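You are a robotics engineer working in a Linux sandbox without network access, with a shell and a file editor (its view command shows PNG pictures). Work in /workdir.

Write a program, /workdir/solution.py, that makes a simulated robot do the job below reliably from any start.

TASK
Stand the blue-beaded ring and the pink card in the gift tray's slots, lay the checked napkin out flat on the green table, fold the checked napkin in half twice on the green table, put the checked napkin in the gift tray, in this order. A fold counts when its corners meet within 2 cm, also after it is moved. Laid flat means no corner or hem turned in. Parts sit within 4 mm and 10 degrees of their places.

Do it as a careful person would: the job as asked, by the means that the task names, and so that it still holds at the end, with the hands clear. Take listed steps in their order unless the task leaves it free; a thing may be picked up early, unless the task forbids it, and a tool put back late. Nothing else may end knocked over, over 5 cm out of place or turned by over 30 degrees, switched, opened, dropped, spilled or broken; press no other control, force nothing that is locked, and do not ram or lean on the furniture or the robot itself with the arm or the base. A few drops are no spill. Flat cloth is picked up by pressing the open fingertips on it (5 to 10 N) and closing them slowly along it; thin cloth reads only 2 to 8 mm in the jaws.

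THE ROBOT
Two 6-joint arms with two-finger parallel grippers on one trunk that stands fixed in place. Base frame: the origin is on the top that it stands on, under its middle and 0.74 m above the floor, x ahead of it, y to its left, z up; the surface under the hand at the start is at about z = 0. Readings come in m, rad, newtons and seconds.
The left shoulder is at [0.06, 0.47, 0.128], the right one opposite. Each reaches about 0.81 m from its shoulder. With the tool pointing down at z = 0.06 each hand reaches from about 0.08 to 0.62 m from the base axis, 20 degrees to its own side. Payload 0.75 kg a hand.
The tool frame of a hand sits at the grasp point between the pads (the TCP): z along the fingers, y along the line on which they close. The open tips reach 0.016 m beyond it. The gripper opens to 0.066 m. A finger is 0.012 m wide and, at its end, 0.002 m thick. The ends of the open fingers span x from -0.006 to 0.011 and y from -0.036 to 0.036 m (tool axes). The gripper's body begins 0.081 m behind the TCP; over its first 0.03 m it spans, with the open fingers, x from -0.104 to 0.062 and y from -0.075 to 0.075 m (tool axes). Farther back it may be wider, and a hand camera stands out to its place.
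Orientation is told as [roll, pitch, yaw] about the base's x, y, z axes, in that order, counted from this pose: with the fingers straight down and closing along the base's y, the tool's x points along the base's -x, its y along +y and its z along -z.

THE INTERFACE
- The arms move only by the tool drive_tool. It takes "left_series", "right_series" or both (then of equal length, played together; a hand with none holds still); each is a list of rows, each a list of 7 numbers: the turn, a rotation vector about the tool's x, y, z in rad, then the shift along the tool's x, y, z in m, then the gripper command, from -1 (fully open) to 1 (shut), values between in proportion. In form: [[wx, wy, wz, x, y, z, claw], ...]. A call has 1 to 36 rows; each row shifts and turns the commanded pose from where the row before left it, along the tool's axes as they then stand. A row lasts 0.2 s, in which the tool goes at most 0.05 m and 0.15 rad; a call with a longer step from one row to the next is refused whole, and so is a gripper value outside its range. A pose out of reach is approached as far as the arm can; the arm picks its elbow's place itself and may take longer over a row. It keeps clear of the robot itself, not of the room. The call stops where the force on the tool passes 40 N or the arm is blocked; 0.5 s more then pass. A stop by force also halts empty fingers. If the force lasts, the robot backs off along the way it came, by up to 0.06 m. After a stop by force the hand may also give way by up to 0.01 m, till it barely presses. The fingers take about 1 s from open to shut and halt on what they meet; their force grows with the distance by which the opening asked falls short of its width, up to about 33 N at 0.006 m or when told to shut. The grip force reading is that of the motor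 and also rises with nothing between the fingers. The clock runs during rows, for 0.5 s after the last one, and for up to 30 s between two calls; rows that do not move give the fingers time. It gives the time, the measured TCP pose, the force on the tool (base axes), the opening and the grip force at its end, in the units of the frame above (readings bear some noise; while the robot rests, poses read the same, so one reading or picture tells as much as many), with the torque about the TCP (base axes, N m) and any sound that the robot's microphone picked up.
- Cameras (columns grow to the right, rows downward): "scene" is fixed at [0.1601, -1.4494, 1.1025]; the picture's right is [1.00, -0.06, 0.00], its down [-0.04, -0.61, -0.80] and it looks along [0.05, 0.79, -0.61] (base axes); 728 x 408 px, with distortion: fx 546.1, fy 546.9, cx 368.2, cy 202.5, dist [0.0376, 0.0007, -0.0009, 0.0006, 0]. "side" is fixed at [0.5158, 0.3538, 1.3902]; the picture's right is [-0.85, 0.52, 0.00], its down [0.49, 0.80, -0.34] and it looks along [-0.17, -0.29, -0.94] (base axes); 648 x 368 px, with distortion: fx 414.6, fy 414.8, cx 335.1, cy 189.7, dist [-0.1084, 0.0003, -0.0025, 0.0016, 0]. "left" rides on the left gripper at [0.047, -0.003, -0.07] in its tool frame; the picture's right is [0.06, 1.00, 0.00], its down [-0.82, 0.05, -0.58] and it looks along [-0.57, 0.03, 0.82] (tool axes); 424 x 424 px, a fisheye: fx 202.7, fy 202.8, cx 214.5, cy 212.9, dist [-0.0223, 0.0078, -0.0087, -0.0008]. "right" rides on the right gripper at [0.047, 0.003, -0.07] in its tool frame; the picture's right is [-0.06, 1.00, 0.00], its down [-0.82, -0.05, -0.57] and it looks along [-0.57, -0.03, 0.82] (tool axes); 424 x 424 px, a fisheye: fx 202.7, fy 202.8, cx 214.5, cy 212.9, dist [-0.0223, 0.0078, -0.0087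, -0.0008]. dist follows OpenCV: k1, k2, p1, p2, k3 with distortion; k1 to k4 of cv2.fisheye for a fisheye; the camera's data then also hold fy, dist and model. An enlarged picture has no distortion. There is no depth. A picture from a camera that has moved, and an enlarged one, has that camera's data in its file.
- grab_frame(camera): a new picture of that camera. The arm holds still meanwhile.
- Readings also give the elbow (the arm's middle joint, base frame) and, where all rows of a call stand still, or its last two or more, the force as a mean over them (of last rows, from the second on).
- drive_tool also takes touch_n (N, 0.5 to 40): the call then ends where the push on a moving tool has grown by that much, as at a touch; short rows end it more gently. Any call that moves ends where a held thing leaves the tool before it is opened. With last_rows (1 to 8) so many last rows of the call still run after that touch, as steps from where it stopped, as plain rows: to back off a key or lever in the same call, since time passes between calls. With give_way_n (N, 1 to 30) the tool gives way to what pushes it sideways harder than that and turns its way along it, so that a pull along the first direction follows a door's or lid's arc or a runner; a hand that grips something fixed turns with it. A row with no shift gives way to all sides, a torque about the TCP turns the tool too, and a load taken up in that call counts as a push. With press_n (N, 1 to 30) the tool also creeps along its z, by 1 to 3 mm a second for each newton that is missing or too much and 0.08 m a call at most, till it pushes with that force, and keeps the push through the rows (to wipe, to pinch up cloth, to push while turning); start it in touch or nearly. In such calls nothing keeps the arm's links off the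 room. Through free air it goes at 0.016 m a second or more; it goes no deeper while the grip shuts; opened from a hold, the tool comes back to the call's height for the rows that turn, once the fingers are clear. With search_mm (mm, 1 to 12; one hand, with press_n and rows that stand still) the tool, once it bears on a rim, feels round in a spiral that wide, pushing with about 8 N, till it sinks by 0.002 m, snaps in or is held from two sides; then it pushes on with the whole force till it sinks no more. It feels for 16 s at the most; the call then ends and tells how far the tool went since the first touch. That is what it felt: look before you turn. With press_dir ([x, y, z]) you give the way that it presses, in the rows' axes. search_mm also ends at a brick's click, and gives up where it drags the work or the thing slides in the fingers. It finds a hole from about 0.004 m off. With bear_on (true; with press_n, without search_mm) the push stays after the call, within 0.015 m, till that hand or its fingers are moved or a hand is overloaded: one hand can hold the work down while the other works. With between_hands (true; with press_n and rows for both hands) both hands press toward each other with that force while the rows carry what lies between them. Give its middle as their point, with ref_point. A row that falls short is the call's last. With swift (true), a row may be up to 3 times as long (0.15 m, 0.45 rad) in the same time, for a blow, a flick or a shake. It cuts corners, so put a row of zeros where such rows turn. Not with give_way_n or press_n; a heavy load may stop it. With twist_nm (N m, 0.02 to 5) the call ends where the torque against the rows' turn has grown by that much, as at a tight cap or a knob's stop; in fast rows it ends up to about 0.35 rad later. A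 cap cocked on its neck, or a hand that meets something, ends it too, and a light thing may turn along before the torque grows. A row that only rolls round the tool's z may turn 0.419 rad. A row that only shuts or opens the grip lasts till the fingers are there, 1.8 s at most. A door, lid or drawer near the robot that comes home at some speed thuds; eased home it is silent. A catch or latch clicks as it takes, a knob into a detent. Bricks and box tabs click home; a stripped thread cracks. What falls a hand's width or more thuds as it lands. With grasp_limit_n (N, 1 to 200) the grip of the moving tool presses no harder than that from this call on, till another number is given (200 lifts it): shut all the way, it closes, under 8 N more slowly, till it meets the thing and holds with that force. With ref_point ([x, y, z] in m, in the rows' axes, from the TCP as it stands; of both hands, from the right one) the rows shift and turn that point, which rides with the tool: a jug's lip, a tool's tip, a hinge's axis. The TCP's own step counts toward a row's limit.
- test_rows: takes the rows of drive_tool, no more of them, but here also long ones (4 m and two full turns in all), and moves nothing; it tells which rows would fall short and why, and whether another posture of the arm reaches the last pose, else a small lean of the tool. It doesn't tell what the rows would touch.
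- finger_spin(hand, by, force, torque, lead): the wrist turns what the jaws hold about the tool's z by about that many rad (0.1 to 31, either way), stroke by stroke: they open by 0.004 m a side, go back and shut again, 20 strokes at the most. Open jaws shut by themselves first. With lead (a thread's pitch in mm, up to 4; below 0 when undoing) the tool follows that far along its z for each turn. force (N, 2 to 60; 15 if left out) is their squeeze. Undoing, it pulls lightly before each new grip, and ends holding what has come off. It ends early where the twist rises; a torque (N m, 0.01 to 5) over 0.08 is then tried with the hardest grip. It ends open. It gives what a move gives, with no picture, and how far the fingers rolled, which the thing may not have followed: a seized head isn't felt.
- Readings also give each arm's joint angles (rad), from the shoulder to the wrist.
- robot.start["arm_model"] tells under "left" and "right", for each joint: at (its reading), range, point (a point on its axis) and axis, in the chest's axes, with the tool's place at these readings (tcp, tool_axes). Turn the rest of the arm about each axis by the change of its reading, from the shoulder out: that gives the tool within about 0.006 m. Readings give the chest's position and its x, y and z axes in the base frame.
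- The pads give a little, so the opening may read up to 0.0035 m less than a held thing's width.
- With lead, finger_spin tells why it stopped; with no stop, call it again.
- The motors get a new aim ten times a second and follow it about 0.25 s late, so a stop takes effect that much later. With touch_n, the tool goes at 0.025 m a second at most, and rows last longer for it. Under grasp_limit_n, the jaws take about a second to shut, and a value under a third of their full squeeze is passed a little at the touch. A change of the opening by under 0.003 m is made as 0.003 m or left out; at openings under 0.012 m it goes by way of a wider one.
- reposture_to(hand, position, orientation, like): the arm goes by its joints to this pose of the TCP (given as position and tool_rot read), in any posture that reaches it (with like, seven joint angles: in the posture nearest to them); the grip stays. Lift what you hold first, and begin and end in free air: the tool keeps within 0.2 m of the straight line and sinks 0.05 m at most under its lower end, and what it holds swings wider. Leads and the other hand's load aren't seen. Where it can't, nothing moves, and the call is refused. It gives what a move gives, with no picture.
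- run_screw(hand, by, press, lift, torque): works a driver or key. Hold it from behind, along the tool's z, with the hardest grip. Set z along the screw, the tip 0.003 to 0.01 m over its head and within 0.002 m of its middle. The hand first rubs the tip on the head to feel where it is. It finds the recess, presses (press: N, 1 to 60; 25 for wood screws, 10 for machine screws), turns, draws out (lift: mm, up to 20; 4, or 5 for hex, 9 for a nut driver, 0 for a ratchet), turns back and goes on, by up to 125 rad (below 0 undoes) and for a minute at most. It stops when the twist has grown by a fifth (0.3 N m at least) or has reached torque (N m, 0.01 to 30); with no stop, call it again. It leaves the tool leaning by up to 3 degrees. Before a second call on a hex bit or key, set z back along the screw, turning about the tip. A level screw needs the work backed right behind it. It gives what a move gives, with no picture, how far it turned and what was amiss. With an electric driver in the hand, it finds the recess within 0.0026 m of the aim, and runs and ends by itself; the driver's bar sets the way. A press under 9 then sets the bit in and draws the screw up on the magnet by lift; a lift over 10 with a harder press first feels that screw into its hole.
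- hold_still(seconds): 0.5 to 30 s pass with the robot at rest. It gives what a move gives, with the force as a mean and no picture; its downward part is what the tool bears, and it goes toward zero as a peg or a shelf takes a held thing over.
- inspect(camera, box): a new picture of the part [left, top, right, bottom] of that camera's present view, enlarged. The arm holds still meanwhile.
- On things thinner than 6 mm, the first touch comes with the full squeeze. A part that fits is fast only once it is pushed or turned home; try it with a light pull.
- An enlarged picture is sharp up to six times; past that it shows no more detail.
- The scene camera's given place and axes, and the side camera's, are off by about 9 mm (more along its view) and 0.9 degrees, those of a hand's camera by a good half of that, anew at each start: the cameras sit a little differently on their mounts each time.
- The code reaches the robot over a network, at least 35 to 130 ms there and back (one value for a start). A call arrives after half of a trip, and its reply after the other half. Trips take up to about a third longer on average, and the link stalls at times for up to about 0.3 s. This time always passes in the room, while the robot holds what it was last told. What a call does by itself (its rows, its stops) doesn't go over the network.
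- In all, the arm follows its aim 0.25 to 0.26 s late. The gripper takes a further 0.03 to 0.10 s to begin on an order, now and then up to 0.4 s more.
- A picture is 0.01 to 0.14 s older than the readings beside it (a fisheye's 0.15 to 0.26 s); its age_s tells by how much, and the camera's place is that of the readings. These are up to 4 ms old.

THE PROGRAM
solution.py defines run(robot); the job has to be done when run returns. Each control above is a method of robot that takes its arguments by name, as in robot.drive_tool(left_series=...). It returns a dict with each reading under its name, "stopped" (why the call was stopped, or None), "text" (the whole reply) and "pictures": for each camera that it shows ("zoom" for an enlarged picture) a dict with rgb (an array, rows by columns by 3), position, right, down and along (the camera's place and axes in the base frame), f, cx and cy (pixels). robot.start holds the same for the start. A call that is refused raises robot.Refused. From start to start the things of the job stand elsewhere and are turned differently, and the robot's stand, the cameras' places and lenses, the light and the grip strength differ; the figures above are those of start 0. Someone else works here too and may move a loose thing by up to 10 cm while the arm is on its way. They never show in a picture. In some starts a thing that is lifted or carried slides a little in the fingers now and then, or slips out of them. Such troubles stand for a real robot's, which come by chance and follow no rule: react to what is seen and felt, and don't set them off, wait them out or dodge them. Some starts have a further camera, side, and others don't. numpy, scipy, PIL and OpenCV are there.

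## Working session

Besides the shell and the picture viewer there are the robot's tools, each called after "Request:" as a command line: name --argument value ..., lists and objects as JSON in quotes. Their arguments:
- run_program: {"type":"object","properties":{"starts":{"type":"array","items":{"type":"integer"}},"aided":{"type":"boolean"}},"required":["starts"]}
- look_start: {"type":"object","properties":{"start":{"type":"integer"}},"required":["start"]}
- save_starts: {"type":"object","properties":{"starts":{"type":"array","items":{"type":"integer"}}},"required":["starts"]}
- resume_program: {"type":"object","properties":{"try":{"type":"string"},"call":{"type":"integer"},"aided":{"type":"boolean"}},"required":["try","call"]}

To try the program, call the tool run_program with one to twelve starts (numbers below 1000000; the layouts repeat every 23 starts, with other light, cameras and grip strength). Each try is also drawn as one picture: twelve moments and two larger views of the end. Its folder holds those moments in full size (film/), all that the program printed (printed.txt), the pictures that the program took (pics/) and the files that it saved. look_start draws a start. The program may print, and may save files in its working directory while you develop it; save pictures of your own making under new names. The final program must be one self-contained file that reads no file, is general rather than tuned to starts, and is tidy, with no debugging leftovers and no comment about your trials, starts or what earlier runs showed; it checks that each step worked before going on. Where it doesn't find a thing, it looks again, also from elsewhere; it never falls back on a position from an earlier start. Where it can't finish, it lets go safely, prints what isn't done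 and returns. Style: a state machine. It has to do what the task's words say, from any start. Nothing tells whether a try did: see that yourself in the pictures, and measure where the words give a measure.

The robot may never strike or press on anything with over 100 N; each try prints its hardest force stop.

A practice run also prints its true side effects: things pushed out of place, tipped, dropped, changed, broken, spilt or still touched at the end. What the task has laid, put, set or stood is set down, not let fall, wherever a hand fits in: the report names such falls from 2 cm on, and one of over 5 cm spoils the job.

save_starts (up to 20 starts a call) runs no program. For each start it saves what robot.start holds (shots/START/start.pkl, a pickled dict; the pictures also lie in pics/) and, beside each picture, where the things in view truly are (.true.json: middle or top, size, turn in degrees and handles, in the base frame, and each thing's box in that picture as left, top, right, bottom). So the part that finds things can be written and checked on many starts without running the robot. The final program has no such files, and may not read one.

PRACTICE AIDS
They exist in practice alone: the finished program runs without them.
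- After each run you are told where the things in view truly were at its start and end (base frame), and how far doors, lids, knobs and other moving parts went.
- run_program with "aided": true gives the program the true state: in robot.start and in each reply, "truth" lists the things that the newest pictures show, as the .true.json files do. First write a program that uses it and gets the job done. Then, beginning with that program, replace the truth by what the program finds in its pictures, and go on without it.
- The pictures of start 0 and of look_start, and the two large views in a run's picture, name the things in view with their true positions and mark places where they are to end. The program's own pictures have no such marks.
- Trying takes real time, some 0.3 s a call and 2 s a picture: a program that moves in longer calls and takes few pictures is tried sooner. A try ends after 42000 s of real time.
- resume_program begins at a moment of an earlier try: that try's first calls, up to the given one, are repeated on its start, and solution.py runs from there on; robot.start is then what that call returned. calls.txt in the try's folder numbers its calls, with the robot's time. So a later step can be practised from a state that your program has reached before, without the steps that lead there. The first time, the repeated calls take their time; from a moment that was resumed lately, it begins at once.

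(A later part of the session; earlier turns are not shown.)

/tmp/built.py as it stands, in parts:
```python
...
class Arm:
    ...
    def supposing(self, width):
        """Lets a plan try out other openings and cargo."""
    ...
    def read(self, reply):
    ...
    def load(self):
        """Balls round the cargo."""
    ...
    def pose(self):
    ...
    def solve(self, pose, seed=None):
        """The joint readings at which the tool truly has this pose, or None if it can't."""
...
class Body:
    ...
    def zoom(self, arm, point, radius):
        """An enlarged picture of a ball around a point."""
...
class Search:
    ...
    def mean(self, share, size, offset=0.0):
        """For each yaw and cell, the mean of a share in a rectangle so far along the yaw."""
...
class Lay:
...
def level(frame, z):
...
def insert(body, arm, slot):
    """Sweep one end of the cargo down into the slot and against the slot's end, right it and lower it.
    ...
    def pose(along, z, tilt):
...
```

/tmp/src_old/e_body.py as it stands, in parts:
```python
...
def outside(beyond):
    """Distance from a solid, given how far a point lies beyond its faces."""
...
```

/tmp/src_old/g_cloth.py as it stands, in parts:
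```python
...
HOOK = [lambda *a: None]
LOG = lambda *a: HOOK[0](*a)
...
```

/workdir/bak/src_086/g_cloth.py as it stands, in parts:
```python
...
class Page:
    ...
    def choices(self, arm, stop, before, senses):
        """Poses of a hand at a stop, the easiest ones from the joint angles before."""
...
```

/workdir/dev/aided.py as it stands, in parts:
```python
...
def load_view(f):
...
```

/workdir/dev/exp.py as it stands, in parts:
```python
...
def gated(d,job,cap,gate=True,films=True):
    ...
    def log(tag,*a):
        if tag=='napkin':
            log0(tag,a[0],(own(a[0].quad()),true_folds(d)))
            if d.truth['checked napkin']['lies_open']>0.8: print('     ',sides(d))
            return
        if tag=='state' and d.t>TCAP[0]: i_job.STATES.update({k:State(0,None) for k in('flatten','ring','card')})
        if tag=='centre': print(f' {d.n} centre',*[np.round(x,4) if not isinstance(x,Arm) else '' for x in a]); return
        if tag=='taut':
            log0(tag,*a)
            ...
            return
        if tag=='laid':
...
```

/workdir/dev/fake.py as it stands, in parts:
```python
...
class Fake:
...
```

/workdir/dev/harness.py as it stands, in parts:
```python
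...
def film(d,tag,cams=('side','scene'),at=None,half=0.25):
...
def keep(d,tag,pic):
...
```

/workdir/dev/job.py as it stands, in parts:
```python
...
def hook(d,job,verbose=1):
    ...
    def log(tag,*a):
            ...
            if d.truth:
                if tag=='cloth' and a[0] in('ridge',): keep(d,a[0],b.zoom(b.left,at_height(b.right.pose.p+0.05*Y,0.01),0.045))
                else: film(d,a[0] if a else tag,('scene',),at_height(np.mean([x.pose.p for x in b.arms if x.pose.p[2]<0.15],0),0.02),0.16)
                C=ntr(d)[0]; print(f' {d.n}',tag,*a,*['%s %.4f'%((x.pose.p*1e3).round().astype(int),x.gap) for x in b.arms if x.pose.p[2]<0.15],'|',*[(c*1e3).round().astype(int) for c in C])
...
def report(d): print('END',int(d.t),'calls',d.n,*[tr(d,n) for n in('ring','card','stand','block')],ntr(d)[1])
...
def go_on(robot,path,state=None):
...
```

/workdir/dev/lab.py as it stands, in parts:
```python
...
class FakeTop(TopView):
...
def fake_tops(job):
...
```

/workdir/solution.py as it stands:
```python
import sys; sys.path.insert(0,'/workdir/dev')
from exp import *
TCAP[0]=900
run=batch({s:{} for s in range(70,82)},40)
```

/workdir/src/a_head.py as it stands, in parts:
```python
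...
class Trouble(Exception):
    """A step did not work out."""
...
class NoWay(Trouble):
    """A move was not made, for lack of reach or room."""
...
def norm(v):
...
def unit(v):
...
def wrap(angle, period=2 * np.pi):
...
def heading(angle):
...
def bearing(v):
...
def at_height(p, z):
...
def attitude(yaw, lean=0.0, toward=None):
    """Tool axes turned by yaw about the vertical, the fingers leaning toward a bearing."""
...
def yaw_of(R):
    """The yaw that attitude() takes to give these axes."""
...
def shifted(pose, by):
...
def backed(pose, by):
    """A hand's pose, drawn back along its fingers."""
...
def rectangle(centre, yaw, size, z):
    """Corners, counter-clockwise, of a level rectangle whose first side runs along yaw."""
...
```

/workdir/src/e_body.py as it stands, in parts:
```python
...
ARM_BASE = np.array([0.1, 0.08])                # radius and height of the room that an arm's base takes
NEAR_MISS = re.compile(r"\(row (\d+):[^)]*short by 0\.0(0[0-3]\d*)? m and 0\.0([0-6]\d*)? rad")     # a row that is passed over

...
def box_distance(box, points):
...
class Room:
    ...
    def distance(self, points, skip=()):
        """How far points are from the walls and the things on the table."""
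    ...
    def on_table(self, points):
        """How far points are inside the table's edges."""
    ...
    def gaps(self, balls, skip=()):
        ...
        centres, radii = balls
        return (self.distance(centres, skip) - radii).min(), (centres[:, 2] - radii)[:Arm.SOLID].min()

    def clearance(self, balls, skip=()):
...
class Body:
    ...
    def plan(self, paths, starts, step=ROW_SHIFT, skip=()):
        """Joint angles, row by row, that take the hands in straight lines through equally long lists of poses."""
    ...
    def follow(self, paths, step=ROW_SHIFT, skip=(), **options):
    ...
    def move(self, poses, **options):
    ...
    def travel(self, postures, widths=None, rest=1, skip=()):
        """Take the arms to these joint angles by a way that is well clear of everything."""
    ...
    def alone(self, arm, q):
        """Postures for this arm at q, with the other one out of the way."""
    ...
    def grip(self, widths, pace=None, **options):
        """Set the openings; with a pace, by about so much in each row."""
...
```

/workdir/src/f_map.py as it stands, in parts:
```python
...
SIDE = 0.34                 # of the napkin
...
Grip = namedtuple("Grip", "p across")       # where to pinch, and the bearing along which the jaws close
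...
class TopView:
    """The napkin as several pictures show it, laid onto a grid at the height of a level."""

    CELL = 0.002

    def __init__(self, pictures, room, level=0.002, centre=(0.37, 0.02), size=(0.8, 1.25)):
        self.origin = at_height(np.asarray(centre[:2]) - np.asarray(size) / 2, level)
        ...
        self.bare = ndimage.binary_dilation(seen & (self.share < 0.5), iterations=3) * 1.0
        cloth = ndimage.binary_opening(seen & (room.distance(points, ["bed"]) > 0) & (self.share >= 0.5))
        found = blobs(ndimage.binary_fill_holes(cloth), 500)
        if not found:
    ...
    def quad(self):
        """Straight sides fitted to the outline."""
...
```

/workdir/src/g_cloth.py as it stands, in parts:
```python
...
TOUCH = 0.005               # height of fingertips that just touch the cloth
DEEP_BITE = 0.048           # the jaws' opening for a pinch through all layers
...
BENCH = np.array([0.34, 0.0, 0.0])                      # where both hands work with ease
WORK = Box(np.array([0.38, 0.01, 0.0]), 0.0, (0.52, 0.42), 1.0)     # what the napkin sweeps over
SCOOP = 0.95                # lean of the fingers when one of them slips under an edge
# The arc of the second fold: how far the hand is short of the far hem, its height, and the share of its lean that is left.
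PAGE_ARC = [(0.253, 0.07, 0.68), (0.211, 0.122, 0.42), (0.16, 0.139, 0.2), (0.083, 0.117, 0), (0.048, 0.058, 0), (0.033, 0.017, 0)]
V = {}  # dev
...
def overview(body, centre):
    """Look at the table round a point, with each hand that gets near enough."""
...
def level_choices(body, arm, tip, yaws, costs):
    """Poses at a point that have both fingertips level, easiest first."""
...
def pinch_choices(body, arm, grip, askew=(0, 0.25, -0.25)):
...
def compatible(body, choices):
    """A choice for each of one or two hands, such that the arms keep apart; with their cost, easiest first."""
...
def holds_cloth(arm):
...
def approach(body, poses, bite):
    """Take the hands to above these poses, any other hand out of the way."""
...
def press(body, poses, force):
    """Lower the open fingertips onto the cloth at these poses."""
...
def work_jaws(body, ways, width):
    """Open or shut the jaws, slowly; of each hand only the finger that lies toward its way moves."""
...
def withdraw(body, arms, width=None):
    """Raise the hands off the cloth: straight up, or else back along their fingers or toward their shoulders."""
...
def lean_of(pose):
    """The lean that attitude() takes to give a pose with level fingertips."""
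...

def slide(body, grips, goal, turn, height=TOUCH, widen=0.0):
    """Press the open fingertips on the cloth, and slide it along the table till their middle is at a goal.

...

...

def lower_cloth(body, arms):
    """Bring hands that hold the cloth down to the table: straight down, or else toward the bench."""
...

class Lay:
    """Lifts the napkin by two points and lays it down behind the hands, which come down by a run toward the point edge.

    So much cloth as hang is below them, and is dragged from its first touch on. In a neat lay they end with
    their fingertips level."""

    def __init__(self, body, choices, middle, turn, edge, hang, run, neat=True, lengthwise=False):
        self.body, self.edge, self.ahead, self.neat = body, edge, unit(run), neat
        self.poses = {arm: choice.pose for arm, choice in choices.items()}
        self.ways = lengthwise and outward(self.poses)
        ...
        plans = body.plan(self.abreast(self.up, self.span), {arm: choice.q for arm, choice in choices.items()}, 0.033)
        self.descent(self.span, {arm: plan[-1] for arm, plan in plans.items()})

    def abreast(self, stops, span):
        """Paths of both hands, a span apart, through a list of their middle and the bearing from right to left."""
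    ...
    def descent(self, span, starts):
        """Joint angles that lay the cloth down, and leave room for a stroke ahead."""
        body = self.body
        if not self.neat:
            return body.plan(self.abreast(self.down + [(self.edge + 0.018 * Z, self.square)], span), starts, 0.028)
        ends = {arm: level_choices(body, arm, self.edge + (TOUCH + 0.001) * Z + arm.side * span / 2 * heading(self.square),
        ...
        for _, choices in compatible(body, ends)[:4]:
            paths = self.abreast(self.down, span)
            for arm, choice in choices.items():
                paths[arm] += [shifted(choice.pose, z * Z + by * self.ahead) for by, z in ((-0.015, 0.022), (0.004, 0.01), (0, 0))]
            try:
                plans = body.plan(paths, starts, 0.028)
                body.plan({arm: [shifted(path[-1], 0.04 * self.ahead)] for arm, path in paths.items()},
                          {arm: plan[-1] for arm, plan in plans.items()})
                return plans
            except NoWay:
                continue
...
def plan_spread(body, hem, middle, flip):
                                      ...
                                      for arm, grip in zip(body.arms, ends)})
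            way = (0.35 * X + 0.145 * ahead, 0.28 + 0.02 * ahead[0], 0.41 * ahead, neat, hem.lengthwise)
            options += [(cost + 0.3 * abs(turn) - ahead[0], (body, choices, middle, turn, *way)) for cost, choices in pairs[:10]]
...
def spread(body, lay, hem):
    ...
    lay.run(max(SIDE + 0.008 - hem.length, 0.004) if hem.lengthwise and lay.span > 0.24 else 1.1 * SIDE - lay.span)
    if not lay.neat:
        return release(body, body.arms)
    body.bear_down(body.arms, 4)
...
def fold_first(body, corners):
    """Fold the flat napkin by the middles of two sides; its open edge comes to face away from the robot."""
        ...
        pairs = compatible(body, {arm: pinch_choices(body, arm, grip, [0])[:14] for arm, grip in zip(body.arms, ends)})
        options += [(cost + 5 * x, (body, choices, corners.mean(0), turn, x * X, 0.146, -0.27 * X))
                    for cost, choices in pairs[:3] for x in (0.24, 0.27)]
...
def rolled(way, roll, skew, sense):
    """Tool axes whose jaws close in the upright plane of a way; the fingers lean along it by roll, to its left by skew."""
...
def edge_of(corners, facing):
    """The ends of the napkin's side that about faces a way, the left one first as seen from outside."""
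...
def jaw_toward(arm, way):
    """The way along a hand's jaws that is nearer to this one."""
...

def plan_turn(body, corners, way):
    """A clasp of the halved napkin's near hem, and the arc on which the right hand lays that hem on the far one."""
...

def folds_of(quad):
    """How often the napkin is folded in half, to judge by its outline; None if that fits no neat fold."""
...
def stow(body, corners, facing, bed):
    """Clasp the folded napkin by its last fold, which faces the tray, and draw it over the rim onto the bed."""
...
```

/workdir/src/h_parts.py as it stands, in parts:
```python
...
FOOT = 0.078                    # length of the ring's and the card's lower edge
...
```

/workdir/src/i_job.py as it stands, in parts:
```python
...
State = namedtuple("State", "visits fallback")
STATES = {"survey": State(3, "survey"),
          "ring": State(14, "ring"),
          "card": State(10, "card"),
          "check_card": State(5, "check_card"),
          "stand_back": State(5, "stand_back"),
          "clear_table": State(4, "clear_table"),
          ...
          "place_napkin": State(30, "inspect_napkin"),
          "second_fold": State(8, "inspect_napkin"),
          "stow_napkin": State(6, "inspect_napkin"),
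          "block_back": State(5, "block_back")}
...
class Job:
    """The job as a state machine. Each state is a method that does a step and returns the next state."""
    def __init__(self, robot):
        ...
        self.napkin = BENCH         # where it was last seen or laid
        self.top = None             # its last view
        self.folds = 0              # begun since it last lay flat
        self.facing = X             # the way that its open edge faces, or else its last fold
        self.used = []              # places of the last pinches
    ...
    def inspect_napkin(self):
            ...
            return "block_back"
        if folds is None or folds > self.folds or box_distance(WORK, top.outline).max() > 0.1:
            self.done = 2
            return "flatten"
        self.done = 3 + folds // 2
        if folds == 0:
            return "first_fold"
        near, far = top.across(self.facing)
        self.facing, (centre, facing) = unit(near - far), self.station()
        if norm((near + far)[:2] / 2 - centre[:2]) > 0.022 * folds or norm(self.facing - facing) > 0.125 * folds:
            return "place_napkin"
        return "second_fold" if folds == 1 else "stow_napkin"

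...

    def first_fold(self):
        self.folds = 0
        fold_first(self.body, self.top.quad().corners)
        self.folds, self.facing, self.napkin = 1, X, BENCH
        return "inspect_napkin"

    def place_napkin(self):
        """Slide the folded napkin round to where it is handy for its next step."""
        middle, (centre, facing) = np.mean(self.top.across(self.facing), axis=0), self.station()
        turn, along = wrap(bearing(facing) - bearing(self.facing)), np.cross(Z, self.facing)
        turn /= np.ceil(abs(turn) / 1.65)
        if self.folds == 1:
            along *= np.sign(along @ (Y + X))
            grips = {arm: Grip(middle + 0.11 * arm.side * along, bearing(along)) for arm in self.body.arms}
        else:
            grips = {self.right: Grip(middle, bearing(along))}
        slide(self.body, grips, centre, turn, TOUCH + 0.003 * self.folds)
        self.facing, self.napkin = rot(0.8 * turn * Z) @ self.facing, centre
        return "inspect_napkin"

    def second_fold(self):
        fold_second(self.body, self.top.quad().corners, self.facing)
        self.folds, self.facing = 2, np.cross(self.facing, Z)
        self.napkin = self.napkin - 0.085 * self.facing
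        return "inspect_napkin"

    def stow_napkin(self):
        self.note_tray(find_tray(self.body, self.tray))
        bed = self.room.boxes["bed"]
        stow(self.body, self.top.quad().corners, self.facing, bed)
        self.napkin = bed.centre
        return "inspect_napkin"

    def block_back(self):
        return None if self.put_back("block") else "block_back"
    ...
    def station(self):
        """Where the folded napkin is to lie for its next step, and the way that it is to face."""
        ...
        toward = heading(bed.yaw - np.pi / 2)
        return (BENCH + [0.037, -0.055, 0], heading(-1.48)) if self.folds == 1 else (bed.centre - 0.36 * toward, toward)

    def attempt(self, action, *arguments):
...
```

View /workdir/pics/m.png

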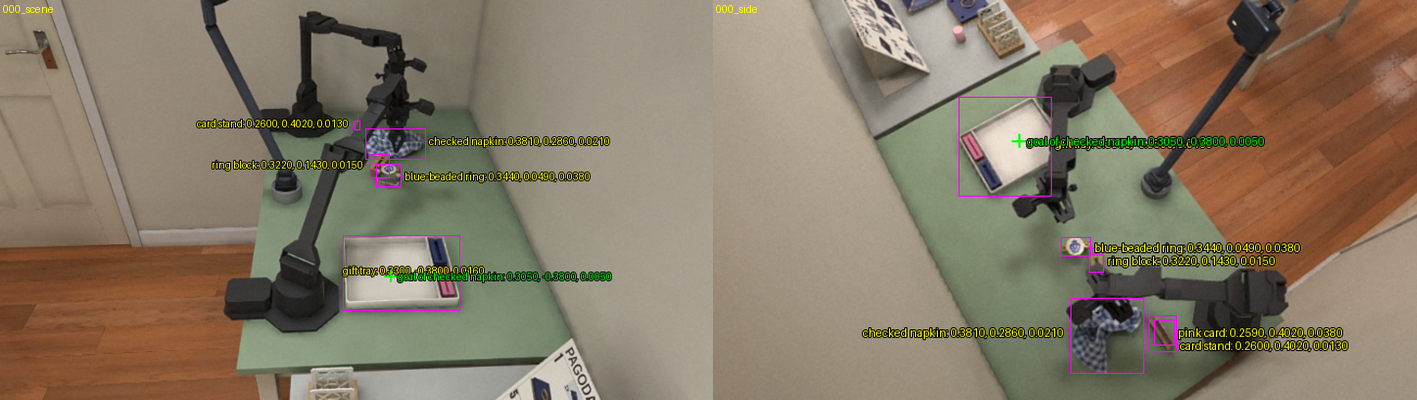

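```bash
cd /workdir; python - <<'EOF'
import re
def sub(path, old, new, count=1):
    s=open(path).read(); assert s.count(old)>=1,(path,old); open(path,'w').write(s.replace(old,new,count))
sub('src/e_body.py','''        return (self.distance(centres, skip) - radii).min(), (centres[:, 2] - radii)[:Arm.SOLID].min()
''','''        above = outside(np.stack([-self.on_table(centres), centres[:, 2]], -1))
        return (self.distance(centres, skip) - radii).min(), (above - radii)[:Arm.SOLID].min()
''')
sub('src/f_map.py','centre=(0.37, 0.02), size=(0.8, 1.25)','centre=(0.33, 0.02), size=(0.88, 1.25)')
sub('src/f_map.py','''        cloth = ndimage.binary_opening(seen & (room.distance(points, ["bed"]) > 0) & (self.share >= 0.5))
''','''        free = np.minimum(room.distance(points, ["bed", "mast", "mast's foot"]), room.on_table(points)) > 0
        cloth = ndimage.binary_opening(seen & free & (norm(points) > FOOT) & (self.share >= 0.5))
''')
sub('src/e_body.py','''NEAR_MISS =''','''FOOT = 0.05                                     # radius of the foot of the robot's mast
NEAR_MISS =''')

s=open('src/g_cloth.py').read()
a=s.index('def slide('); b=s.index('def lower_cloth(')
s=s[:a]+'''def slide(body, grips, stops, height):
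    """Press the open fingertips on the cloth and slide it along the table.

    A stop is a place for the middle between the hands, and the turn that they have made round it by then."""
    middle = np.mean([grip.p for grip in grips.values()], axis=0)
    marks = np.array([np.r_[place[:2], turn] for place, turn in [(middle, 0.0), *stops]])
    shares = np.linspace(0, len(stops), 6 * len(stops) + 1)

    def tip(arm, mark):
        return at_height(at_height(mark, 0) + rot(mark[2] * Z) @ (grips[arm].p - middle), height)

    for _, firsts in compatible(body, {arm: pinch_choices(body, arm, grip)[:12] for arm, grip in grips.items()})[:24]:
        yaws, picks = {arm: yaw_of(first.pose.R) for arm, first in firsts.items()}, [firsts]
        for mark in marks[1:]:
            options = {arm: level_choices(body, arm, tip(arm, mark), [yaws[arm] + mark[2]], [0.0]) for arm in grips}
            picks += [choices for _, choices in compatible(body, options)[:1]]
        if len(picks) < len(marks):
            continue
        paths = {}
        for arm in grips:
            way = np.c_[marks, [lean_of(pick[arm].pose) for pick in picks]]
            way = np.array([np.interp(shares, range(len(way)), column) for column in way.T]).T
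            paths[arm] = [Pose(tip(arm, mark), attitude(yaws[arm] + mark[2], mark[3])) for mark in way]
        try:
            body.plan(paths, {arm: first.q for arm, first in firsts.items()}, skip=["arms"] * (len(grips) == 1))
        except NoWay:
            continue
        starts = {arm: path[0] for arm, path in paths.items()}
        approach(body, starts, DEEP_BITE if len(grips) > 1 else OPEN)
        press(body, starts, 4)
        body.follow({arm: [shifted(pose, (arm.aim.p[2] - height) * Z) for pose in path[1:]] for arm, path in paths.items()},
                    step=0.012, free=False)
        LOG('slid')
        return withdraw(body, list(grips))
    raise NoWay("the hands can't slide the napkin there")


'''+s[b:]
a=s.index('def plan_turn('); b=s.index('def folds_of(')
s=s[:a]+'''def lane(room):
    """Middles and bearings of the halved napkin on its way between mast and tray, till it hangs over the table's edge."""
    rim, inward, stops = room.boxes["near rim"], heading(room.table[0]), []
    for angle, share in ((0.5, 0.0), (0.36, 0.5), (0.22, 1.0)):
        way, left = heading(angle), heading(angle + np.pi / 2)
        tray = (rectangle(rim.centre, rim.yaw, rim.size, 0.0) @ left).max()
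        aside = max((tray - FOOT) / 2, -FOOT - SIDE / 4 - 0.03) * left
        clasp = aside - SIDE / 2 * way + (SIDE / 4 - CLASP_PLACE) * left
        over = -(room.table[3] + OVERHANG + clasp @ inward) / (way @ inward)
        stops.append((aside + (0.29 + share * (over - 0.29)) * way, angle))
    return stops


def whole_half(quad, way):
    """Corners of the halved napkin whose near end hangs over the table's edge; None if the rest is no neat half."""
    (loose, spine), (near, _) = edge_of(quad.corners, way), edge_of(quad.corners, -way)
    if quad.strays > 0.007 or not 0.155 < norm(loose - spine) < 0.185 or not 0.26 < norm(spine - near) < 0.354:
        return None
    back = SIDE * unit(near - spine)
    return np.array([spine, spine + back, loose + back, loose])


def overhang(room, corners):
    """The place where the hem of such a half is clasped, and how far it is beyond the table's edge."""
    hem = corners[1] + CLASP_PLACE * unit(corners[2] - corners[1])
    return at_height(hem, 0), -room.on_table(hem)


def plan_turn(body, corners):
    """The right hand's poses that get a finger under the hem that hangs over, and that turn it onto the far hem."""
    right, way, (hem, over) = body.right, unit(corners[0] - corners[1]), overhang(body.room, corners)
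    ways = list(itertools.product((0.1, 0.3), (1, -1)))

    def scooping(R, along, z):
        return Pose(at_height(hem + along * way, z) + OPEN / 2 * R[:, 1] * np.sign(R[2, 1]), R)

    for (skew, sense), twist in itertools.product(ways, (0.1, 0.3, 0.5)):
        R = rolled(way, V.get('roll', 1.3), skew, sense)
        entry = [scooping(R, *place) for place in ((-0.03, 0.08), (-0.03, -0.025), (over - 0.003, -0.022),
                                                   (over - 0.003, 0.009), (CLASP_DEPTH, 0.009))]
        arc = [Pose(at_height(hem + along * way, z), rolled(way, roll, skew + share * (twist - skew), sense))
               for share, (along, z, roll) in zip(np.linspace(0.2, 1, len(PAGE_ARC)), PAGE_ARC)]
        q = right.solve(entry[0])
        try:
            if q is not None:
                with right.supposing(OPEN):
                    body.plan({right: entry[1:]}, {right: q}, skip=["arms"])
                with right.supposing(0.02):
                    body.plan({right: entry[-1:] + arc + [backed(arc[-1], 0.06)]}, {right: q}, skip=["arms"])
                LOG('page', skew, sense, twist, round(over, 4))
                return q, entry[1:], arc
        except NoWay:
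            continue
    raise NoWay("the napkin can't be folded where it lies")


def fold_second(body, corners):
    """Clasp the hem of the halved napkin where it hangs over the table's edge, and turn it onto the far hem."""
    right = body.right
    q, entry, arc = plan_turn(body, corners)
    body.travel(body.alone(right, q), widths={right: OPEN})
    body.move({right: entry[0]}, step=0.025, rest=1)
    LOG('cloth', 'before')
    body.move({right: entry[1]}, step=0.008, rest=1, free=False)
    LOG('cloth', 'under')
    body.follow({right: entry[2:]}, step=0.008, rest=1, free=False)
    LOG('cloth', 'in')
    work_jaws(body, {right: jaw_toward(right, Z)}, 0.0)
    body.follow({right: arc[:1]}, step=0.015, free=False)
    LOG('cloth', 'clasped')
    if not holds_cloth(right):
        raise Trouble("the clasp missed the hem")
    body.follow({right: arc[1:]}, step=0.015, rest=1, free=False)
    LOG('cloth', 'turned')
    work_jaws(body, {right: jaw_toward(right, Z)}, 0.02)
    body.move({right: backed(right.aim, 0.06)}, step=0.012)
    LOG('cloth', 'left')


'''+s[b:]
a=s.index("# The arc of the second fold"); b=s.index("V = {}")
s=s[:a]+'''CLASP_PLACE, CLASP_DEPTH = 0.12, 0.024      # of the clasp for the second fold, from the spine and from the hem
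OVERHANG = 0.022                            # of the hem there, beyond the table's edge
# The arc of that fold: how far the hand is from where the hem lay, its height, and the lean of its fingers.
PAGE_ARC = [(0.045, 0.04, 1.05), (0.082, 0.075, 0.7), (0.128, 0.126, 0.3), (0.18, 0.142, 0.0), (0.258, 0.118, -0.4),
            (0.302, 0.06, -0.7), (0.321, 0.014, -0.75)]
# The last of a neat lay: how far the hands are ahead of their end, inside it and above it. Hanging corners
# are drawn outward as they touch down; a fold's layers are drawn straight.
SPREAD_LANDING = [(-0.012, 0.0, 0.036), (0.01, 0.0, 0.026), (-0.004, 0.017, 0.006), (-0.008, 0.023, 0.0), (0.0, 0.0, 0.0)]
FOLD_LANDING = [(-0.015, 0.0, 0.022), (0.004, 0.0, 0.01), (0.0, 0.0, 0.0)]
'''+s[b:]
s=s.replace('''    So much cloth as hang is below them, and is dragged from its first touch on. In a neat lay they end with
    their fingertips level."""

    def __init__(self, body, choices, middle, turn, edge, hang, run, neat=True, lengthwise=False):
        self.body, self.edge, self.ahead, self.neat = body, edge, unit(run), neat
''','''    So much cloth as hang is below them, and is dragged from its first touch on. A neat lay has a landing, and ends
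    with the fingertips level."""

    def __init__(self, body, choices, middle, turn, edge, hang, run, landing, lengthwise=False):
        self.body, self.edge, self.ahead, self.landing = body, edge, unit(run), landing
''')
s=s.replace("        if not self.neat:\n","        if not self.landing:\n")
s=s.replace('''            paths = self.abreast(self.down, span)
            for arm, choice in choices.items():
                paths[arm] += [shifted(choice.pose, z * Z + by * self.ahead) for by, z in ((-0.015, 0.022), (0.004, 0.01), (0, 0))]
            try:
                plans = body.plan(paths, starts, 0.028)
                body.plan({arm: [shifted(path[-1], 0.04 * self.ahead)] for arm, path in paths.items()},
                          {arm: plan[-1] for arm, plan in plans.items()})
                return plans
''','''            lasts = {arm: [shifted(choice.pose, by * self.ahead - inside * arm.side * heading(self.square) + z * Z)
                           for by, inside, z in self.landing] for arm, choice in choices.items()}
            try:
                plans = body.plan({arm: path + lasts[arm][:1] for arm, path in self.abreast(self.down, span).items()}, starts, 0.028)
                lands = body.plan({arm: path[1:] for arm, path in lasts.items()}, last_of(plans), V.get('land', 0.01))
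                body.plan({arm: [shifted(path[-1], 0.04 * self.ahead)] for arm, path in lasts.items()}, last_of(lands))
                return {arm: plans[arm] + lands[arm] for arm in plans}
''')
s=s.replace("self.descent(self.span, {arm: plan[-1] for arm, plan in plans.items()})","self.descent(self.span, last_of(plans))")
s=s.replace("class Lay:",'''def last_of(plans):
    return {arm: plan[-1] for arm, plan in plans.items()}


class Lay:''')
s=s.replace("0.41 * ahead, neat, hem.lengthwise)","0.41 * ahead, neat and SPREAD_LANDING, hem.lengthwise)")
s=s.replace("    if not lay.neat:\n","    if not lay.landing:\n")
s=s.replace("x * X, 0.146, -0.27 * X))","x * X, 0.146, -0.27 * X, FOLD_LANDING))")
open('src/g_cloth.py','w').write(s)

sub('src/i_job.py','''          "second_fold": State(8, "inspect_napkin"),
''','''          "to_edge": State(16, "inspect_napkin"),
          "second_fold": State(20, "inspect_napkin"),
''')
sub('src/i_job.py','''        self.top = None             # its last view
''','''        self.top = None             # its last view
        self.corners = None         # of its outline, when that is neat
''')
sub('src/i_job.py','''        if folds is None or folds > self.folds or box_distance(WORK, top.outline).max() > 0.1:
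            self.done = 2
            return "flatten"
        self.done = 3 + folds // 2
''','''        if folds is None or folds > self.folds or box_distance(WORK, top.middle) > 0.03 * folds:
            self.done = 2
            return "flatten"
        self.done, self.corners = 3 + folds // 2, quad.corners
''')
sub('src/i_job.py','''        return "second_fold" if folds == 1 else "stow_napkin"''','''        return "to_edge" if folds == 1 else "stow_napkin"''')
s=open('src/i_job.py').read()
a=s.index('    def first_fold('); b=s.index('    def stow_napkin(')
s=s[:a]+'''    def first_fold(self):
        self.folds = 0
        fold_first(self.body, self.corners)
        self.folds, self.facing, self.napkin = 1, X, BENCH
        return "inspect_napkin"

    def place_napkin(self):
        """Slide the folded napkin round to where it is handy for its next step."""
        centre, facing = self.station()
        turn = wrap(bearing(facing) - bearing(self.facing))
        self.slide_napkin([(centre, turn / np.ceil(abs(turn) / 1.65))])
        return "inspect_napkin"

    def to_edge(self):
        """Slide the halved napkin on, till one end hangs over the table's near edge."""
        *passes, last = [(centre, wrap(angle - np.pi / 2 - bearing(self.facing))) for centre, angle in lane(self.room)]
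        self.slide_napkin([stop for stop in passes if stop[0][0] < self.corners[:, 0].mean() - 0.06] + [last])
        return "second_fold"

    def second_fold(self):
        top = TopView(overview(self.body, self.napkin + 0.05 * X), self.room)
        LOG('napkin', top, 'edge')
        corners = whole_half(top.quad(), np.cross(Z, self.facing))
        if corners is None:
            return "inspect_napkin"
        self.corners, self.facing = corners, np.cross(unit(corners[0] - corners[1]), Z)
        if abs(overhang(self.room, corners)[1] - OVERHANG) > 0.007:
            return "to_edge"
        fold_second(self.body, corners)
        self.folds, self.facing = 2, np.cross(self.facing, Z)
        self.napkin = corners.mean(0) - SIDE / 4 * self.facing
        return "inspect_napkin"

'''+s[b:]
s=s.replace("stow(self.body, self.top.quad().corners, self.facing, bed)","stow(self.body, self.corners, self.facing, bed)")
s=s.replace('''        return (BENCH + [0.037, -0.055, 0], heading(-1.48)) if self.folds == 1 else (bed.centre - 0.36 * toward, toward)
''','''        centre, angle = lane(self.room)[0]
        return (centre, heading(angle - np.pi / 2)) if self.folds == 1 else (bed.centre - 0.36 * toward, toward)

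    def slide_napkin(self, stops):
        """Slide the folded napkin through places of its middle, each with a turn; a half takes both hands."""
        middle, along = self.corners.mean(0), np.cross(Z, self.facing)
        if self.folds == 1:
            along *= np.sign(along @ (Y + X))
            grips = {arm: Grip(middle + 0.105 * arm.side * along, bearing(along)) for arm in self.body.arms}
        else:
            grips = {self.right: Grip(middle, bearing(along))}
        slide(self.body, grips, stops, TOUCH + 0.003 * self.folds)
        self.napkin, self.facing = stops[-1][0], rot(stops[-1][1] * Z) @ self.facing
''')
s=s.replace('''        self.facing, (centre, facing) = unit(near - far), self.station()
        if norm((near + far)[:2] / 2 - centre[:2]) > 0.022 * folds or norm(self.facing - facing) > 0.125 * folds:
''','''        self.facing, (centre, facing) = unit(near - far), self.station()
        if norm((near + far)[:2] / 2 - centre[:2]) > 0.045 or norm(self.facing - facing) > 0.25:
''')
open('src/i_job.py','w').write(s)
EOF
cat > /tmp/t_lane.py <<'EOF'
import sys; sys.path[:0]=['/workdir/dev','/workdir/src']
from lab import *
from fake import Fake
import g_cloth
for run,s in (('090_start72/c421.pkl',72),('090_start73/c289.pkl',73)):
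    n,st,T,job,state=pickle.load(open('/workdir/runs/'+run,'rb')); b=job.body
    r=Fake(s%23); r.body=b; b.robot=r
    print(state,b.room.table.round(3),job.tray.round(3),[(c.round(3),a) for c,a in lane(b.room)])
    print({k:v for k,v in T['green table_top'].items()})
    fake_tops(job); job.folds=1; job.facing=X; job.napkin=np.array([0.305,0,0]); job.visits=Counter()
    def ov(body,c):
        t=r.t; p=overview0(body,c); print('  overview',[(x.arm.name,x.arm.pose.p.round(2)) for x in p],round(r.t-t)); return p
    overview0=g_cloth.overview; i_job.overview=ov
    i_job.TopView=lambda p,room: FakeTop(job.napkin,bearing(job.facing),(0.17,0.34))
    log=HOOK[0]; HOOK[0]=lambda tag,*a:(print('t',round(r.t),'cpu',round(time.process_time(),1),end=' ') if tag=='state' else None,log(tag,*a))
    job.run('inspect_napkin')
EOF
python /tmp/t_lane.py
```

```text
second_fold [-0.     0.75   0.631  0.076  0.622] [ 0.339 -0.332  0.003] [(array([ 0.332, -0.002,  0.   ]), 0.5), (array([ 0.187, -0.095,  0.   ]), 0.36), (array([ 0.06 , -0.137,  0.   ]), 0.22)]
{'name': 'green table', 'top': [0.33, 0.005, 0.0], 'size': [1.23, 0.81], 'yaw': -90.0}
t 0 cpu 0.7 state inspect_napkin
t 0 cpu 0.7 state place_napkin
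t 11 cpu 1.2 state inspect_napkin
t 11 cpu 1.2 state to_edge
t 29 cpu 2.6 state second_fold
  overview [('left', array([0.11, 0.06, 0.3 ])), ('right', array([ 0.11, -0.28,  0.3 ]))] 3
page 0.1 1 0.1 0.022
t 54 cpu 3.1 state inspect_napkin
t 54 cpu 3.1 state place_napkin
t 69 cpu 3.4 state inspect_napkin
t 69 cpu 3.4 state stow_napkin
page [[0.1, -0.2, -1.0, 0.0], [0.6, -0.2, -0.8, 0.1], [-0.2, 0.8, -0.6, -1.0]]
t 104 cpu 3.8 state inspect_napkin
t 104 cpu 3.8 state block_back
All done.
second_fold [-0.002  0.748  0.58   0.079  0.674] [ 0.336 -0.383  0.   ] [(array([ 0.334, -0.006,  0.   ]), 0.5), (array([ 0.187, -0.106,  0.   ]), 0.36), (array([ 0.057, -0.156,  0.   ]), 0.22)]
{'name': 'green table', 'top': [0.33, -0.045, 0.0], 'size': [1.23, 0.81], 'yaw': -90.0}
t 0 cpu 3.9 state inspect_napkin
t 0 cpu 3.9 state place_napkin
t 11 cpu 4.4 state inspect_napkin
t 11 cpu 4.4 state to_edge
t 29 cpu 6.1 state second_fold
  overview [('left', array([0.11, 0.04, 0.3 ])), ('right', array([ 0.11, -0.3 ,  0.3 ]))] 3
page 0.1 1 0.1 0.022
t 55 cpu 6.7 state inspect_napkin
t 55 cpu 6.7 state place_napkin
t 68 cpu 7.0 state inspect_napkin
t 68 cpu 7.0 state stow_napkin
page [[0.1, -0.2, -1.0, 0.0], [0.6, -0.2, -0.8, 0.1], [-0.1, 0.8, -0.6, -1.0]]
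t 105 cpu 7.4 state inspect_napkin
t 105 cpu 7.4 state block_back
block_back: the block is not where it was
trouble the block is not where it was
trouble the hands can't be raised
while letting go: the hands can't be raised
t 108 cpu 8.8 state block_back
block_back: the block is nowhere to be seen
trouble the block is nowhere to be seen
t 173 cpu 28.7 state block_back
block_back: the block is nowhere to be seen
trouble the block is nowhere to be seen
Not done: put the block back.
```

```bash
cd /workdir; for r in 085 086 087 088 089; do echo == $r; cat runs/${r}_start61/solution.py | tail -8; head -3 runs/${r}_start61/out.txt; stat -c %y runs/${r}_start61/calls.txt; done; ls runs/078_start61/*.pkl; grep -n "^296 \|^295 " runs/078_start61/calls.txt
```

```text
== 085
from lab import *
@guarded
def run(robot):
    V.update([dict(),dict(open=0.046,stroke=0.025)][(runno()-85)%2])
    d,job,st=go_on(robot,'/workdir/runs/078_start61/c296.pkl'); b=job.body; print(V)
    if type(robot).__name__=='Fake': robot.body=b; sys.stdout=sys.__stdout__; fake_tops(job)
    i_job.STATES['flatten']=State(0,None); i_job.STATES['place_napkin']=State(job.visits['place_napkin']+4,'inspect_napkin')
    job.run('second_fold'); report(d)
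{}
296 t480 == second_fold
  page [[(0.0, 0.4), (-0.0, 0.5), (0.0, 0.6), (0.0, 0.6), (0.0, 0.6), (0.0, 0.6)], [(0.8, -0.0), (0.3, -0.3), (-0.0, -0.6), (0.0, -0.6), (0.0, -0.5), (-0.1, -0.5)]]
1970-01-01 00:00:00.000000000 +0000
== 086
from lab import *
@guarded
def run(robot):
    V.update([dict(),dict(open=0.046,stroke=0.025)][(runno()-85)%2])
    d,job,st=go_on(robot,'/workdir/runs/078_start61/c296.pkl'); b=job.body; print(V)
    if type(robot).__name__=='Fake': robot.body=b; sys.stdout=sys.__stdout__; fake_tops(job)
    i_job.STATES['flatten']=State(0,None); i_job.STATES['place_napkin']=State(job.visits['place_napkin']+4,'inspect_napkin')
    job.run('second_fold'); report(d)
{'open': 0.046, 'stroke': 0.025}
296 t480 == second_fold
  page [[(0.0, 0.4), (-0.0, 0.5), (0.0, 0.6), (0.0, 0.6), (0.0, 0.6), (-0.0, 0.5)], [(0.8, -0.0), (0.3, -0.3), (-0.0, -0.6), (0.0, -0.6), (0.0, -0.5), (-0.1, -0.6)]]
1970-01-01 00:00:00.000000000 +0000
== 087
from lab import *
@guarded
def run(robot):
    V.update([dict()][0])
    d,job,st=go_on(robot,'/workdir/runs/078_start61/c296.pkl'); b=job.body; print(V)
    if type(robot).__name__=='Fake': robot.body=b; sys.stdout=sys.__stdout__; fake_tops(job)
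    i_job.STATES['flatten']=State(0,None); i_job.STATES['place_napkin']=State(job.visits['place_napkin']+4,'inspect_napkin')
    job.run('second_fold'); report(d)
{}
296 t480 == second_fold
  page [(-0.2, 0.1, -1.0), (-0.2, 0.5, -1.0), (0.8, -0.5, 0.5), (-0.0, -0.5, 0.1)]
1970-01-01 00:00:00.000000000 +0000
== 088
from lab import *
@guarded
def run(robot):
    V.update([dict()][0])
    d,job,st=go_on(robot,'/workdir/runs/078_start61/c296.pkl'); b=job.body; print(V)
    if type(robot).__name__=='Fake': robot.body=b; sys.stdout=sys.__stdout__; fake_tops(job)
    i_job.STATES['flatten']=State(0,None); i_job.STATES['place_napkin']=State(job.visits['place_napkin']+4,'inspect_napkin')
    job.run('second_fold'); report(d)
{}
296 t480 == second_fold
  page [[-0.2, -0.1, -1.0, -1.0], [-0.1, -0.6, -0.8, -1.0], [0.7, 0.5, -0.5, 0.5]]
1970-01-01 00:00:00.000000000 +0000
== 089
from lab import *
@guarded
def run(robot):
    V.update([dict(more=0.016)][runno()-89])
    d,job,st=go_on(robot,'/workdir/runs/078_start61/c296.pkl'); b=job.body; print(V)
    if type(robot).__name__=='Fake': robot.body=b; sys.stdout=sys.__stdout__; fake_tops(job)
    i_job.STATES['flatten']=State(0,None); i_job.STATES['place_napkin']=State(job.visits['place_napkin']+4,'inspect_napkin')
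    job.run('second_fold'); report(d)
{'more': 0.016}
296 t480 == second_fold
  page [[-0.2, -0.1, -1.0, -1.0], [-0.1, -0.6, -0.8, -1.0], [0.7, 0.5, -0.5, 0.5]]
1970-01-01 00:00:00.000000000 +0000
runs/078_start61/c285.pkl
runs/078_start61/c296.pkl
295:295 480.1 s grab_frame
296:296 480.2 s grab_frame
```

```bash
cd /workdir; python - <<'EOF'
s=open('dev/job.py').read()
s=s.replace("""                if tag=='cloth' and a[0] in('ridge',): keep(d,a[0],b.zoom(b.left,at_height(b.right.pose.p+0.05*Y,0.01),0.045))
                else: film(""","""                if tag=='cloth' and a[0] in('before','under','in') and not V.get('quick'): keep(d,a[0],b.zoom(b.right,b.right.pose.p,0.075))
                if tag=='cloth' and a[0] in('before','under','in') and V.get('quick'): pass
                else: film(""")
open('dev/job.py','w').write(s)
s=open('dev/exp.py').read()
s=s.replace("""            if d.truth['checked napkin']['lies_open']>0.8""","""            if d.truth['checked napkin']['lies_open']>0.8""")
open('dev/exp.py','w').write(s)
EOF
cat > solution.py <<'EOF'
import sys; sys.path.insert(0,'/workdir/dev')
from lab import *
@guarded
def run(robot):
    d,job,st=go_on(robot,'/workdir/runs/078_start61/c296.pkl'); b=job.body; print(V)
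    gated(d,job,10,gate=True,films=False)
    i_job.STATES['flatten']=State(0,None); i_job.STATES['stow_napkin']=State(0,None); job.visits['second_fold']=0; Job.finish=lambda s:None
    job.corners=job.top.quad().corners
    job.run('place_napkin'); report(d)
EOF
```

```text
(no output)
```

Request:
resume_program --try "078_start61" --call 296 --aided true

```text
start 61: the program ran to its end; ended at 523 s after 28 calls; force stops 0; side effects: none; picture: runs/091_start61/film.png
truly, at the start (base frame, m): blue-beaded ring middle [0.087, 0.217, 0.038], turned 177.0 degrees; pink card middle [0.257, 0.444, 0.038], turned -51.0 degrees; checked napkin middle [0.426, 0.271, 0.022], its own corners [[0.341, 0.341, 0.001], [0.37, 0.213, 0.001], [0.39, 0.226, 0.025], [0.544, 0.361, 0.001]], 21% lying open; green table top [0.33, 0.005, 0.0], turned -90.0 degrees; gift tray top [0.305, -0.33, 0.005], turned -90.0 degrees; card stand middle [0.258, 0.444, 0.013], turned -51.0 degrees; ring block middle [0.123, 0.29, 0.015], turned -74.0 degrees; gift tray middle [0.33, -0.33, 0.016], turned -90.0 degrees
truly, at the end (base frame, m): blue-beaded ring middle [0.454, -0.27, 0.051], turned 90.0 degrees; pink card middle [0.454, -0.39, 0.043], turned 90.0 degrees; checked napkin middle [0.059, -0.141, 0.0], its own corners [[0.239, -0.183, 0.006], [-0.088, -0.26, 0.001], [-0.091, -0.255, 0.001], [0.24, -0.18, 0.003]], 50% lying open; green table top [0.33, 0.005, 0.0], turned -90.0 degrees; gift tray top [0.306, -0.33, 0.005], turned -90.0 degrees; ring block middle [0.123, 0.29, 0.015], turned -74.0 degrees; gift tray middle [0.331, -0.33, 0.016], turned -90.0 degrees
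```

```bash
cd /workdir; cat runs/091_start61/out.txt; ls runs/091_start61/v; ls runs | tail -3
```

```text
{}
296 t480 == place_napkin
 303 slid [422  52   6] 0.0480 [239 -52   6] 0.0480 | [513  -2   7] [ 219 -157    1] [ 215 -154    1] [514   1   4]
304 t493 == inspect_napkin
 307 NAP area 0.0608 dev 3 sides [176 343 176 345] folds (1, 1) | open 0.51 top 9 pairs 4 6 [ 219 -159    1] [ 215 -155    1] [514   2   7] [514   5   4] cuts [4 3 5 4]
307 t496 == to_edge
 314 slid [ 158 -111    6] 0.0478 [ -45 -162    6] 0.0481 | [ 239 -183    6] [ -85 -258    1] [ -88 -253    1] [ 240 -180    4]
315 t513 == second_fold
 318 NAP area 0.0593 dev 1000 sides [208 465 208 465] folds (None, 1) | open 0.50 top 9 pairs 4 6 [ -88 -260    1] [ -91 -255    1] [ 239 -183    6] [ 240 -180    3] cuts [1000 1000 1000 1000]
318 t516 == inspect_napkin
 324 NAP area 0.0591 dev 1000 sides [208 463 208 463] folds (None, 1) | open 0.50 top 9 pairs 4 6 [ -88 -260    1] [ -91 -255    1] [ 239 -183    6] [ 240 -180    3] cuts [1000 1000 1000 1000]
END 522 calls 324 ring [ 454 -270   51] y90 t0 card [ 454 -390   43] y90 t0 stand [256 443  13] y-50 t0 block [123 290  15] y-74 t0 open 0.50 top 9 pairs 4 6 [ -88 -260    1] [ -91 -255    1] [ 239 -183    6] [ 240 -180    3]
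303_slid_scene.png
307_top.pkl
307_top.png
314_slid_scene.png
318_top.pkl
318_top.png
324_top.pkl
324_top.png
090_start80
090_start81
091_start61
```

```bash
cd /workdir; python mont.py 2 480 runs/091_start61/v/314_slid_scene.png runs/091_start61/v/318_top.png
```

```text
(no output)
```

View /workdir/pics/m.png

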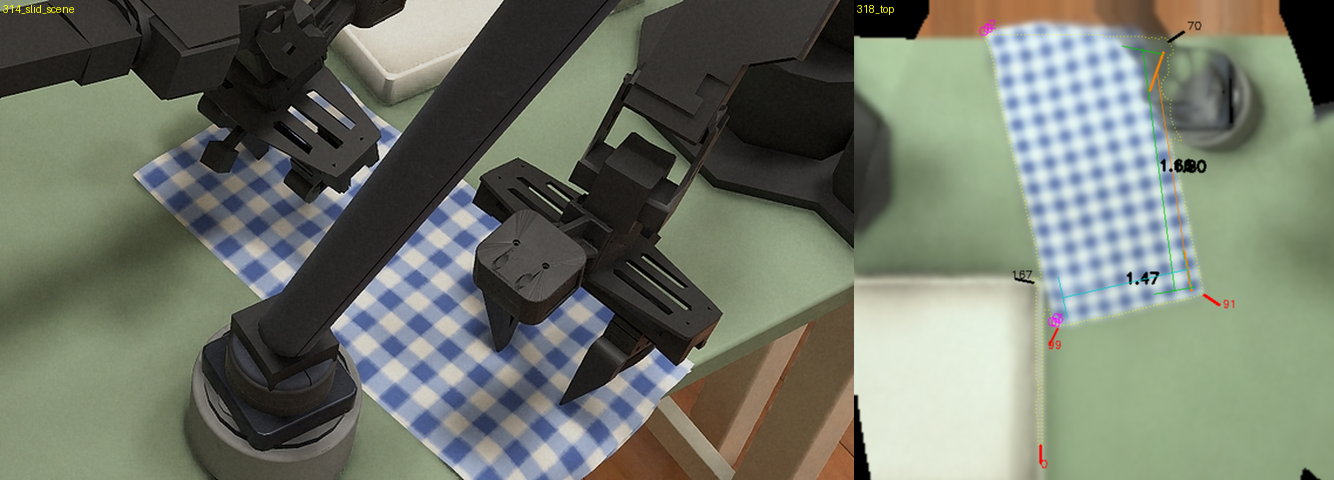

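```bash
cd /workdir; grep -n "def in_sight" -A22 src/*.py; python - <<'EOF'
def sub(path, old, new, count=1):
    s=open(path).read(); assert s.count(old)>=1,(path,old); open(path,'w').write(s.replace(old,new,count))
sub('src/f_map.py','''        free = np.minimum(room.distance(points, ["bed", "mast", "mast's foot"]), room.on_table(points)) > 0
        cloth = ndimage.binary_opening(seen & free & (norm(points) > FOOT) & (self.share >= 0.5))
''','''        free = (room.distance(points, ["bed"]) > 0.005 * ~bed) & (room.on_table(points) > 0)
        free &= points @ heading(beyond[0]) > beyond[1]
        cloth = ndimage.binary_opening(seen & free & (self.share >= 0.5))
''')
sub('src/f_map.py','''    def __init__(self, pictures, room, level=0.002, centre=(0.33, 0.02), size=(0.88, 1.25)):
''','''    def __init__(self, pictures, room, level=0.002, beyond=(0.0, -1.0), centre=(0.33, 0.02), size=(0.88, 1.25)):
''')
sub('src/f_map.py','''laid onto a grid at the height of a level."""''','''laid onto a grid at the height of a level.

    With beyond, only that part of it counts which lies past some distance along a bearing."""''')
sub('src/g_cloth.py','''    """Corners of the halved napkin whose near end hangs over the table's edge; None if the rest is no neat half."""
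    (loose, spine), (near, _) = edge_of(quad.corners, way), edge_of(quad.corners, -way)
    if quad.strays > 0.007 or not 0.155 < norm(loose - spine) < 0.185 or not 0.26 < norm(spine - near) < 0.354:
        return None
    back = SIDE * unit(near - spine)
''','''    """Corners of the halved napkin, from those of its far part; None if that is no neat rectangle."""
    (loose, spine), near = edge_of(quad.corners, way), edge_of(quad.corners, -way)
    if quad.strays > 0.007 or not 0.155 < norm(loose - spine) < 0.19:
        return None
    back = SIDE * unit(sum(near) - spine - loose)
''')
sub('src/i_job.py','''        top = TopView(overview(self.body, self.napkin + 0.05 * X), self.room)
        LOG('napkin', top, 'edge')
        corners = whole_half(top.quad(), np.cross(Z, self.facing))
''','''        way = np.cross(Z, self.facing)
        top = TopView(overview(self.body, self.napkin + 0.07 * X), self.room, 0.004, (bearing(way), FOOT))
        LOG('napkin', top, 'edge')
        corners = whole_half(top.quad(), way)
''')
EOF
cat > /tmp/t1.py <<'EOF'
import sys; sys.path[:0]=['/workdir/dev','/workdir/src']
from lab import *
b,pics,C=load_view('/workdir/runs/091_start61/v/318_top.pkl')
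tv=TopView(pics,b.room,0.004,(0.22,FOOT)); q=tv.quad(); print(q)
c=whole_half(q,heading(0.22)); print(c,overhang(b.room,c),C,b.room.table)
EOF
python /tmp/t1.py; ls runs/091_start61/*.pkl; tail -12 runs/091_start61/calls.txt
```

```text
src/f_things.py:18:def in_sight(picture, points):
src/f_things.py-19-    """Which points lie in a picture and are hidden neither by its hand's fingers nor by its body."""
src/f_things.py-20-    hand, camera = picture.arm.pose_at(picture.q), picture.view_from_tool().p
src/f_things.py-21-    rays = unit((points - hand.p) @ hand.R - camera)
src/f_things.py-22-    free = picture.shows(picture.view().project(points)) & (rays[..., 2] > 0.35)
src/f_things.py-23-    for mirror in (np.array([1, 1, 1]), np.array([1, -1, 1])):
src/f_things.py-24-        front, outer, back, inner = ((np.array(p) + Y * picture.width / 2) * mirror - camera for p in (
src/f_things.py-25-            [0.005, 0.001, 0.001], [0.018, 0.02, -0.041], [-0.005, 0.0, 0.0], [-0.02, 0.003, -0.046]))
src/f_things.py-26-        sides = unit([np.cross(outer, front), np.cross(front, back), np.cross(back, inner)]) * mirror[1]
src/f_things.py-27-        free &= (rays @ sides.T).max(-1) > 0.025
src/f_things.py-28-    return free
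src/f_things.py-29-
src/f_things.py-30-
src/f_things.py-31-def sight_weight(picture, points):
src/f_things.py-32-    """How well a picture shows each point of a level grid."""
src/f_things.py-33-    view = picture.view()
src/f_things.py-34-    free = in_sight(picture, points) & (sample(picture.light, view.project(points)) > 0.25)
src/f_things.py-35-    distance = norm(points - view.p)
src/f_things.py-36-    return np.minimum(ndimage.distance_transform_edt(free) / 10, 1) ** 2 * (view.p[2] / distance) ** 4 / distance ** 2
src/f_things.py-37-
src/f_things.py-38-
src/f_things.py-39-def grid(centre, size, level):
src/f_things.py-40-    cells = np.moveaxis(np.indices((*(np.array(size) / CELL).astype(int), 1)), 0, -1)[:, :, 0]
Quad(corners=array([[ 0.1365, -0.0066,  0.004 ],
       [ 0.2225, -0.1607,  0.004 ],
       [ 0.5208,  0.0043,  0.004 ],
       [ 0.4373,  0.1599,  0.004 ]]), sides=array([0.1764, 0.3409, 0.1766, 0.3439]), strays=np.float64(0.002107727418067005), cuts=array([0.005 , 0.0033, 0.0043, 0.0045]))
[[ 0.4373  0.1599  0.004 ]
 [ 0.1398 -0.0047  0.004 ]
 [ 0.2233 -0.1603  0.004 ]
 [ 0.5208  0.0043  0.004 ]] (array([ 0.1966, -0.1104,  0.    ]), np.float64(-0.28050711652774774)) [[ 0.239 -0.183  0.006]
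 [-0.088 -0.26   0.001]
 [-0.091 -0.255  0.001]
 [ 0.24  -0.18   0.003]] [-0.0041  0.7462  0.6335  0.0835  0.6201]
runs/091_start61/c296.pkl
runs/091_start61/c307.pkl
runs/091_start61/c315.pkl
313 512.0 s drive_tool
314 512.0 s inspect
315 513.4 s drive_tool
316 516.5 s drive_tool
317 516.6 s grab_frame
318 516.7 s grab_frame
319 519.9 s drive_tool
320 519.9 s grab_frame
321 520.0 s grab_frame
322 522.6 s drive_tool
323 522.6 s grab_frame
324 522.7 s grab_frame
```

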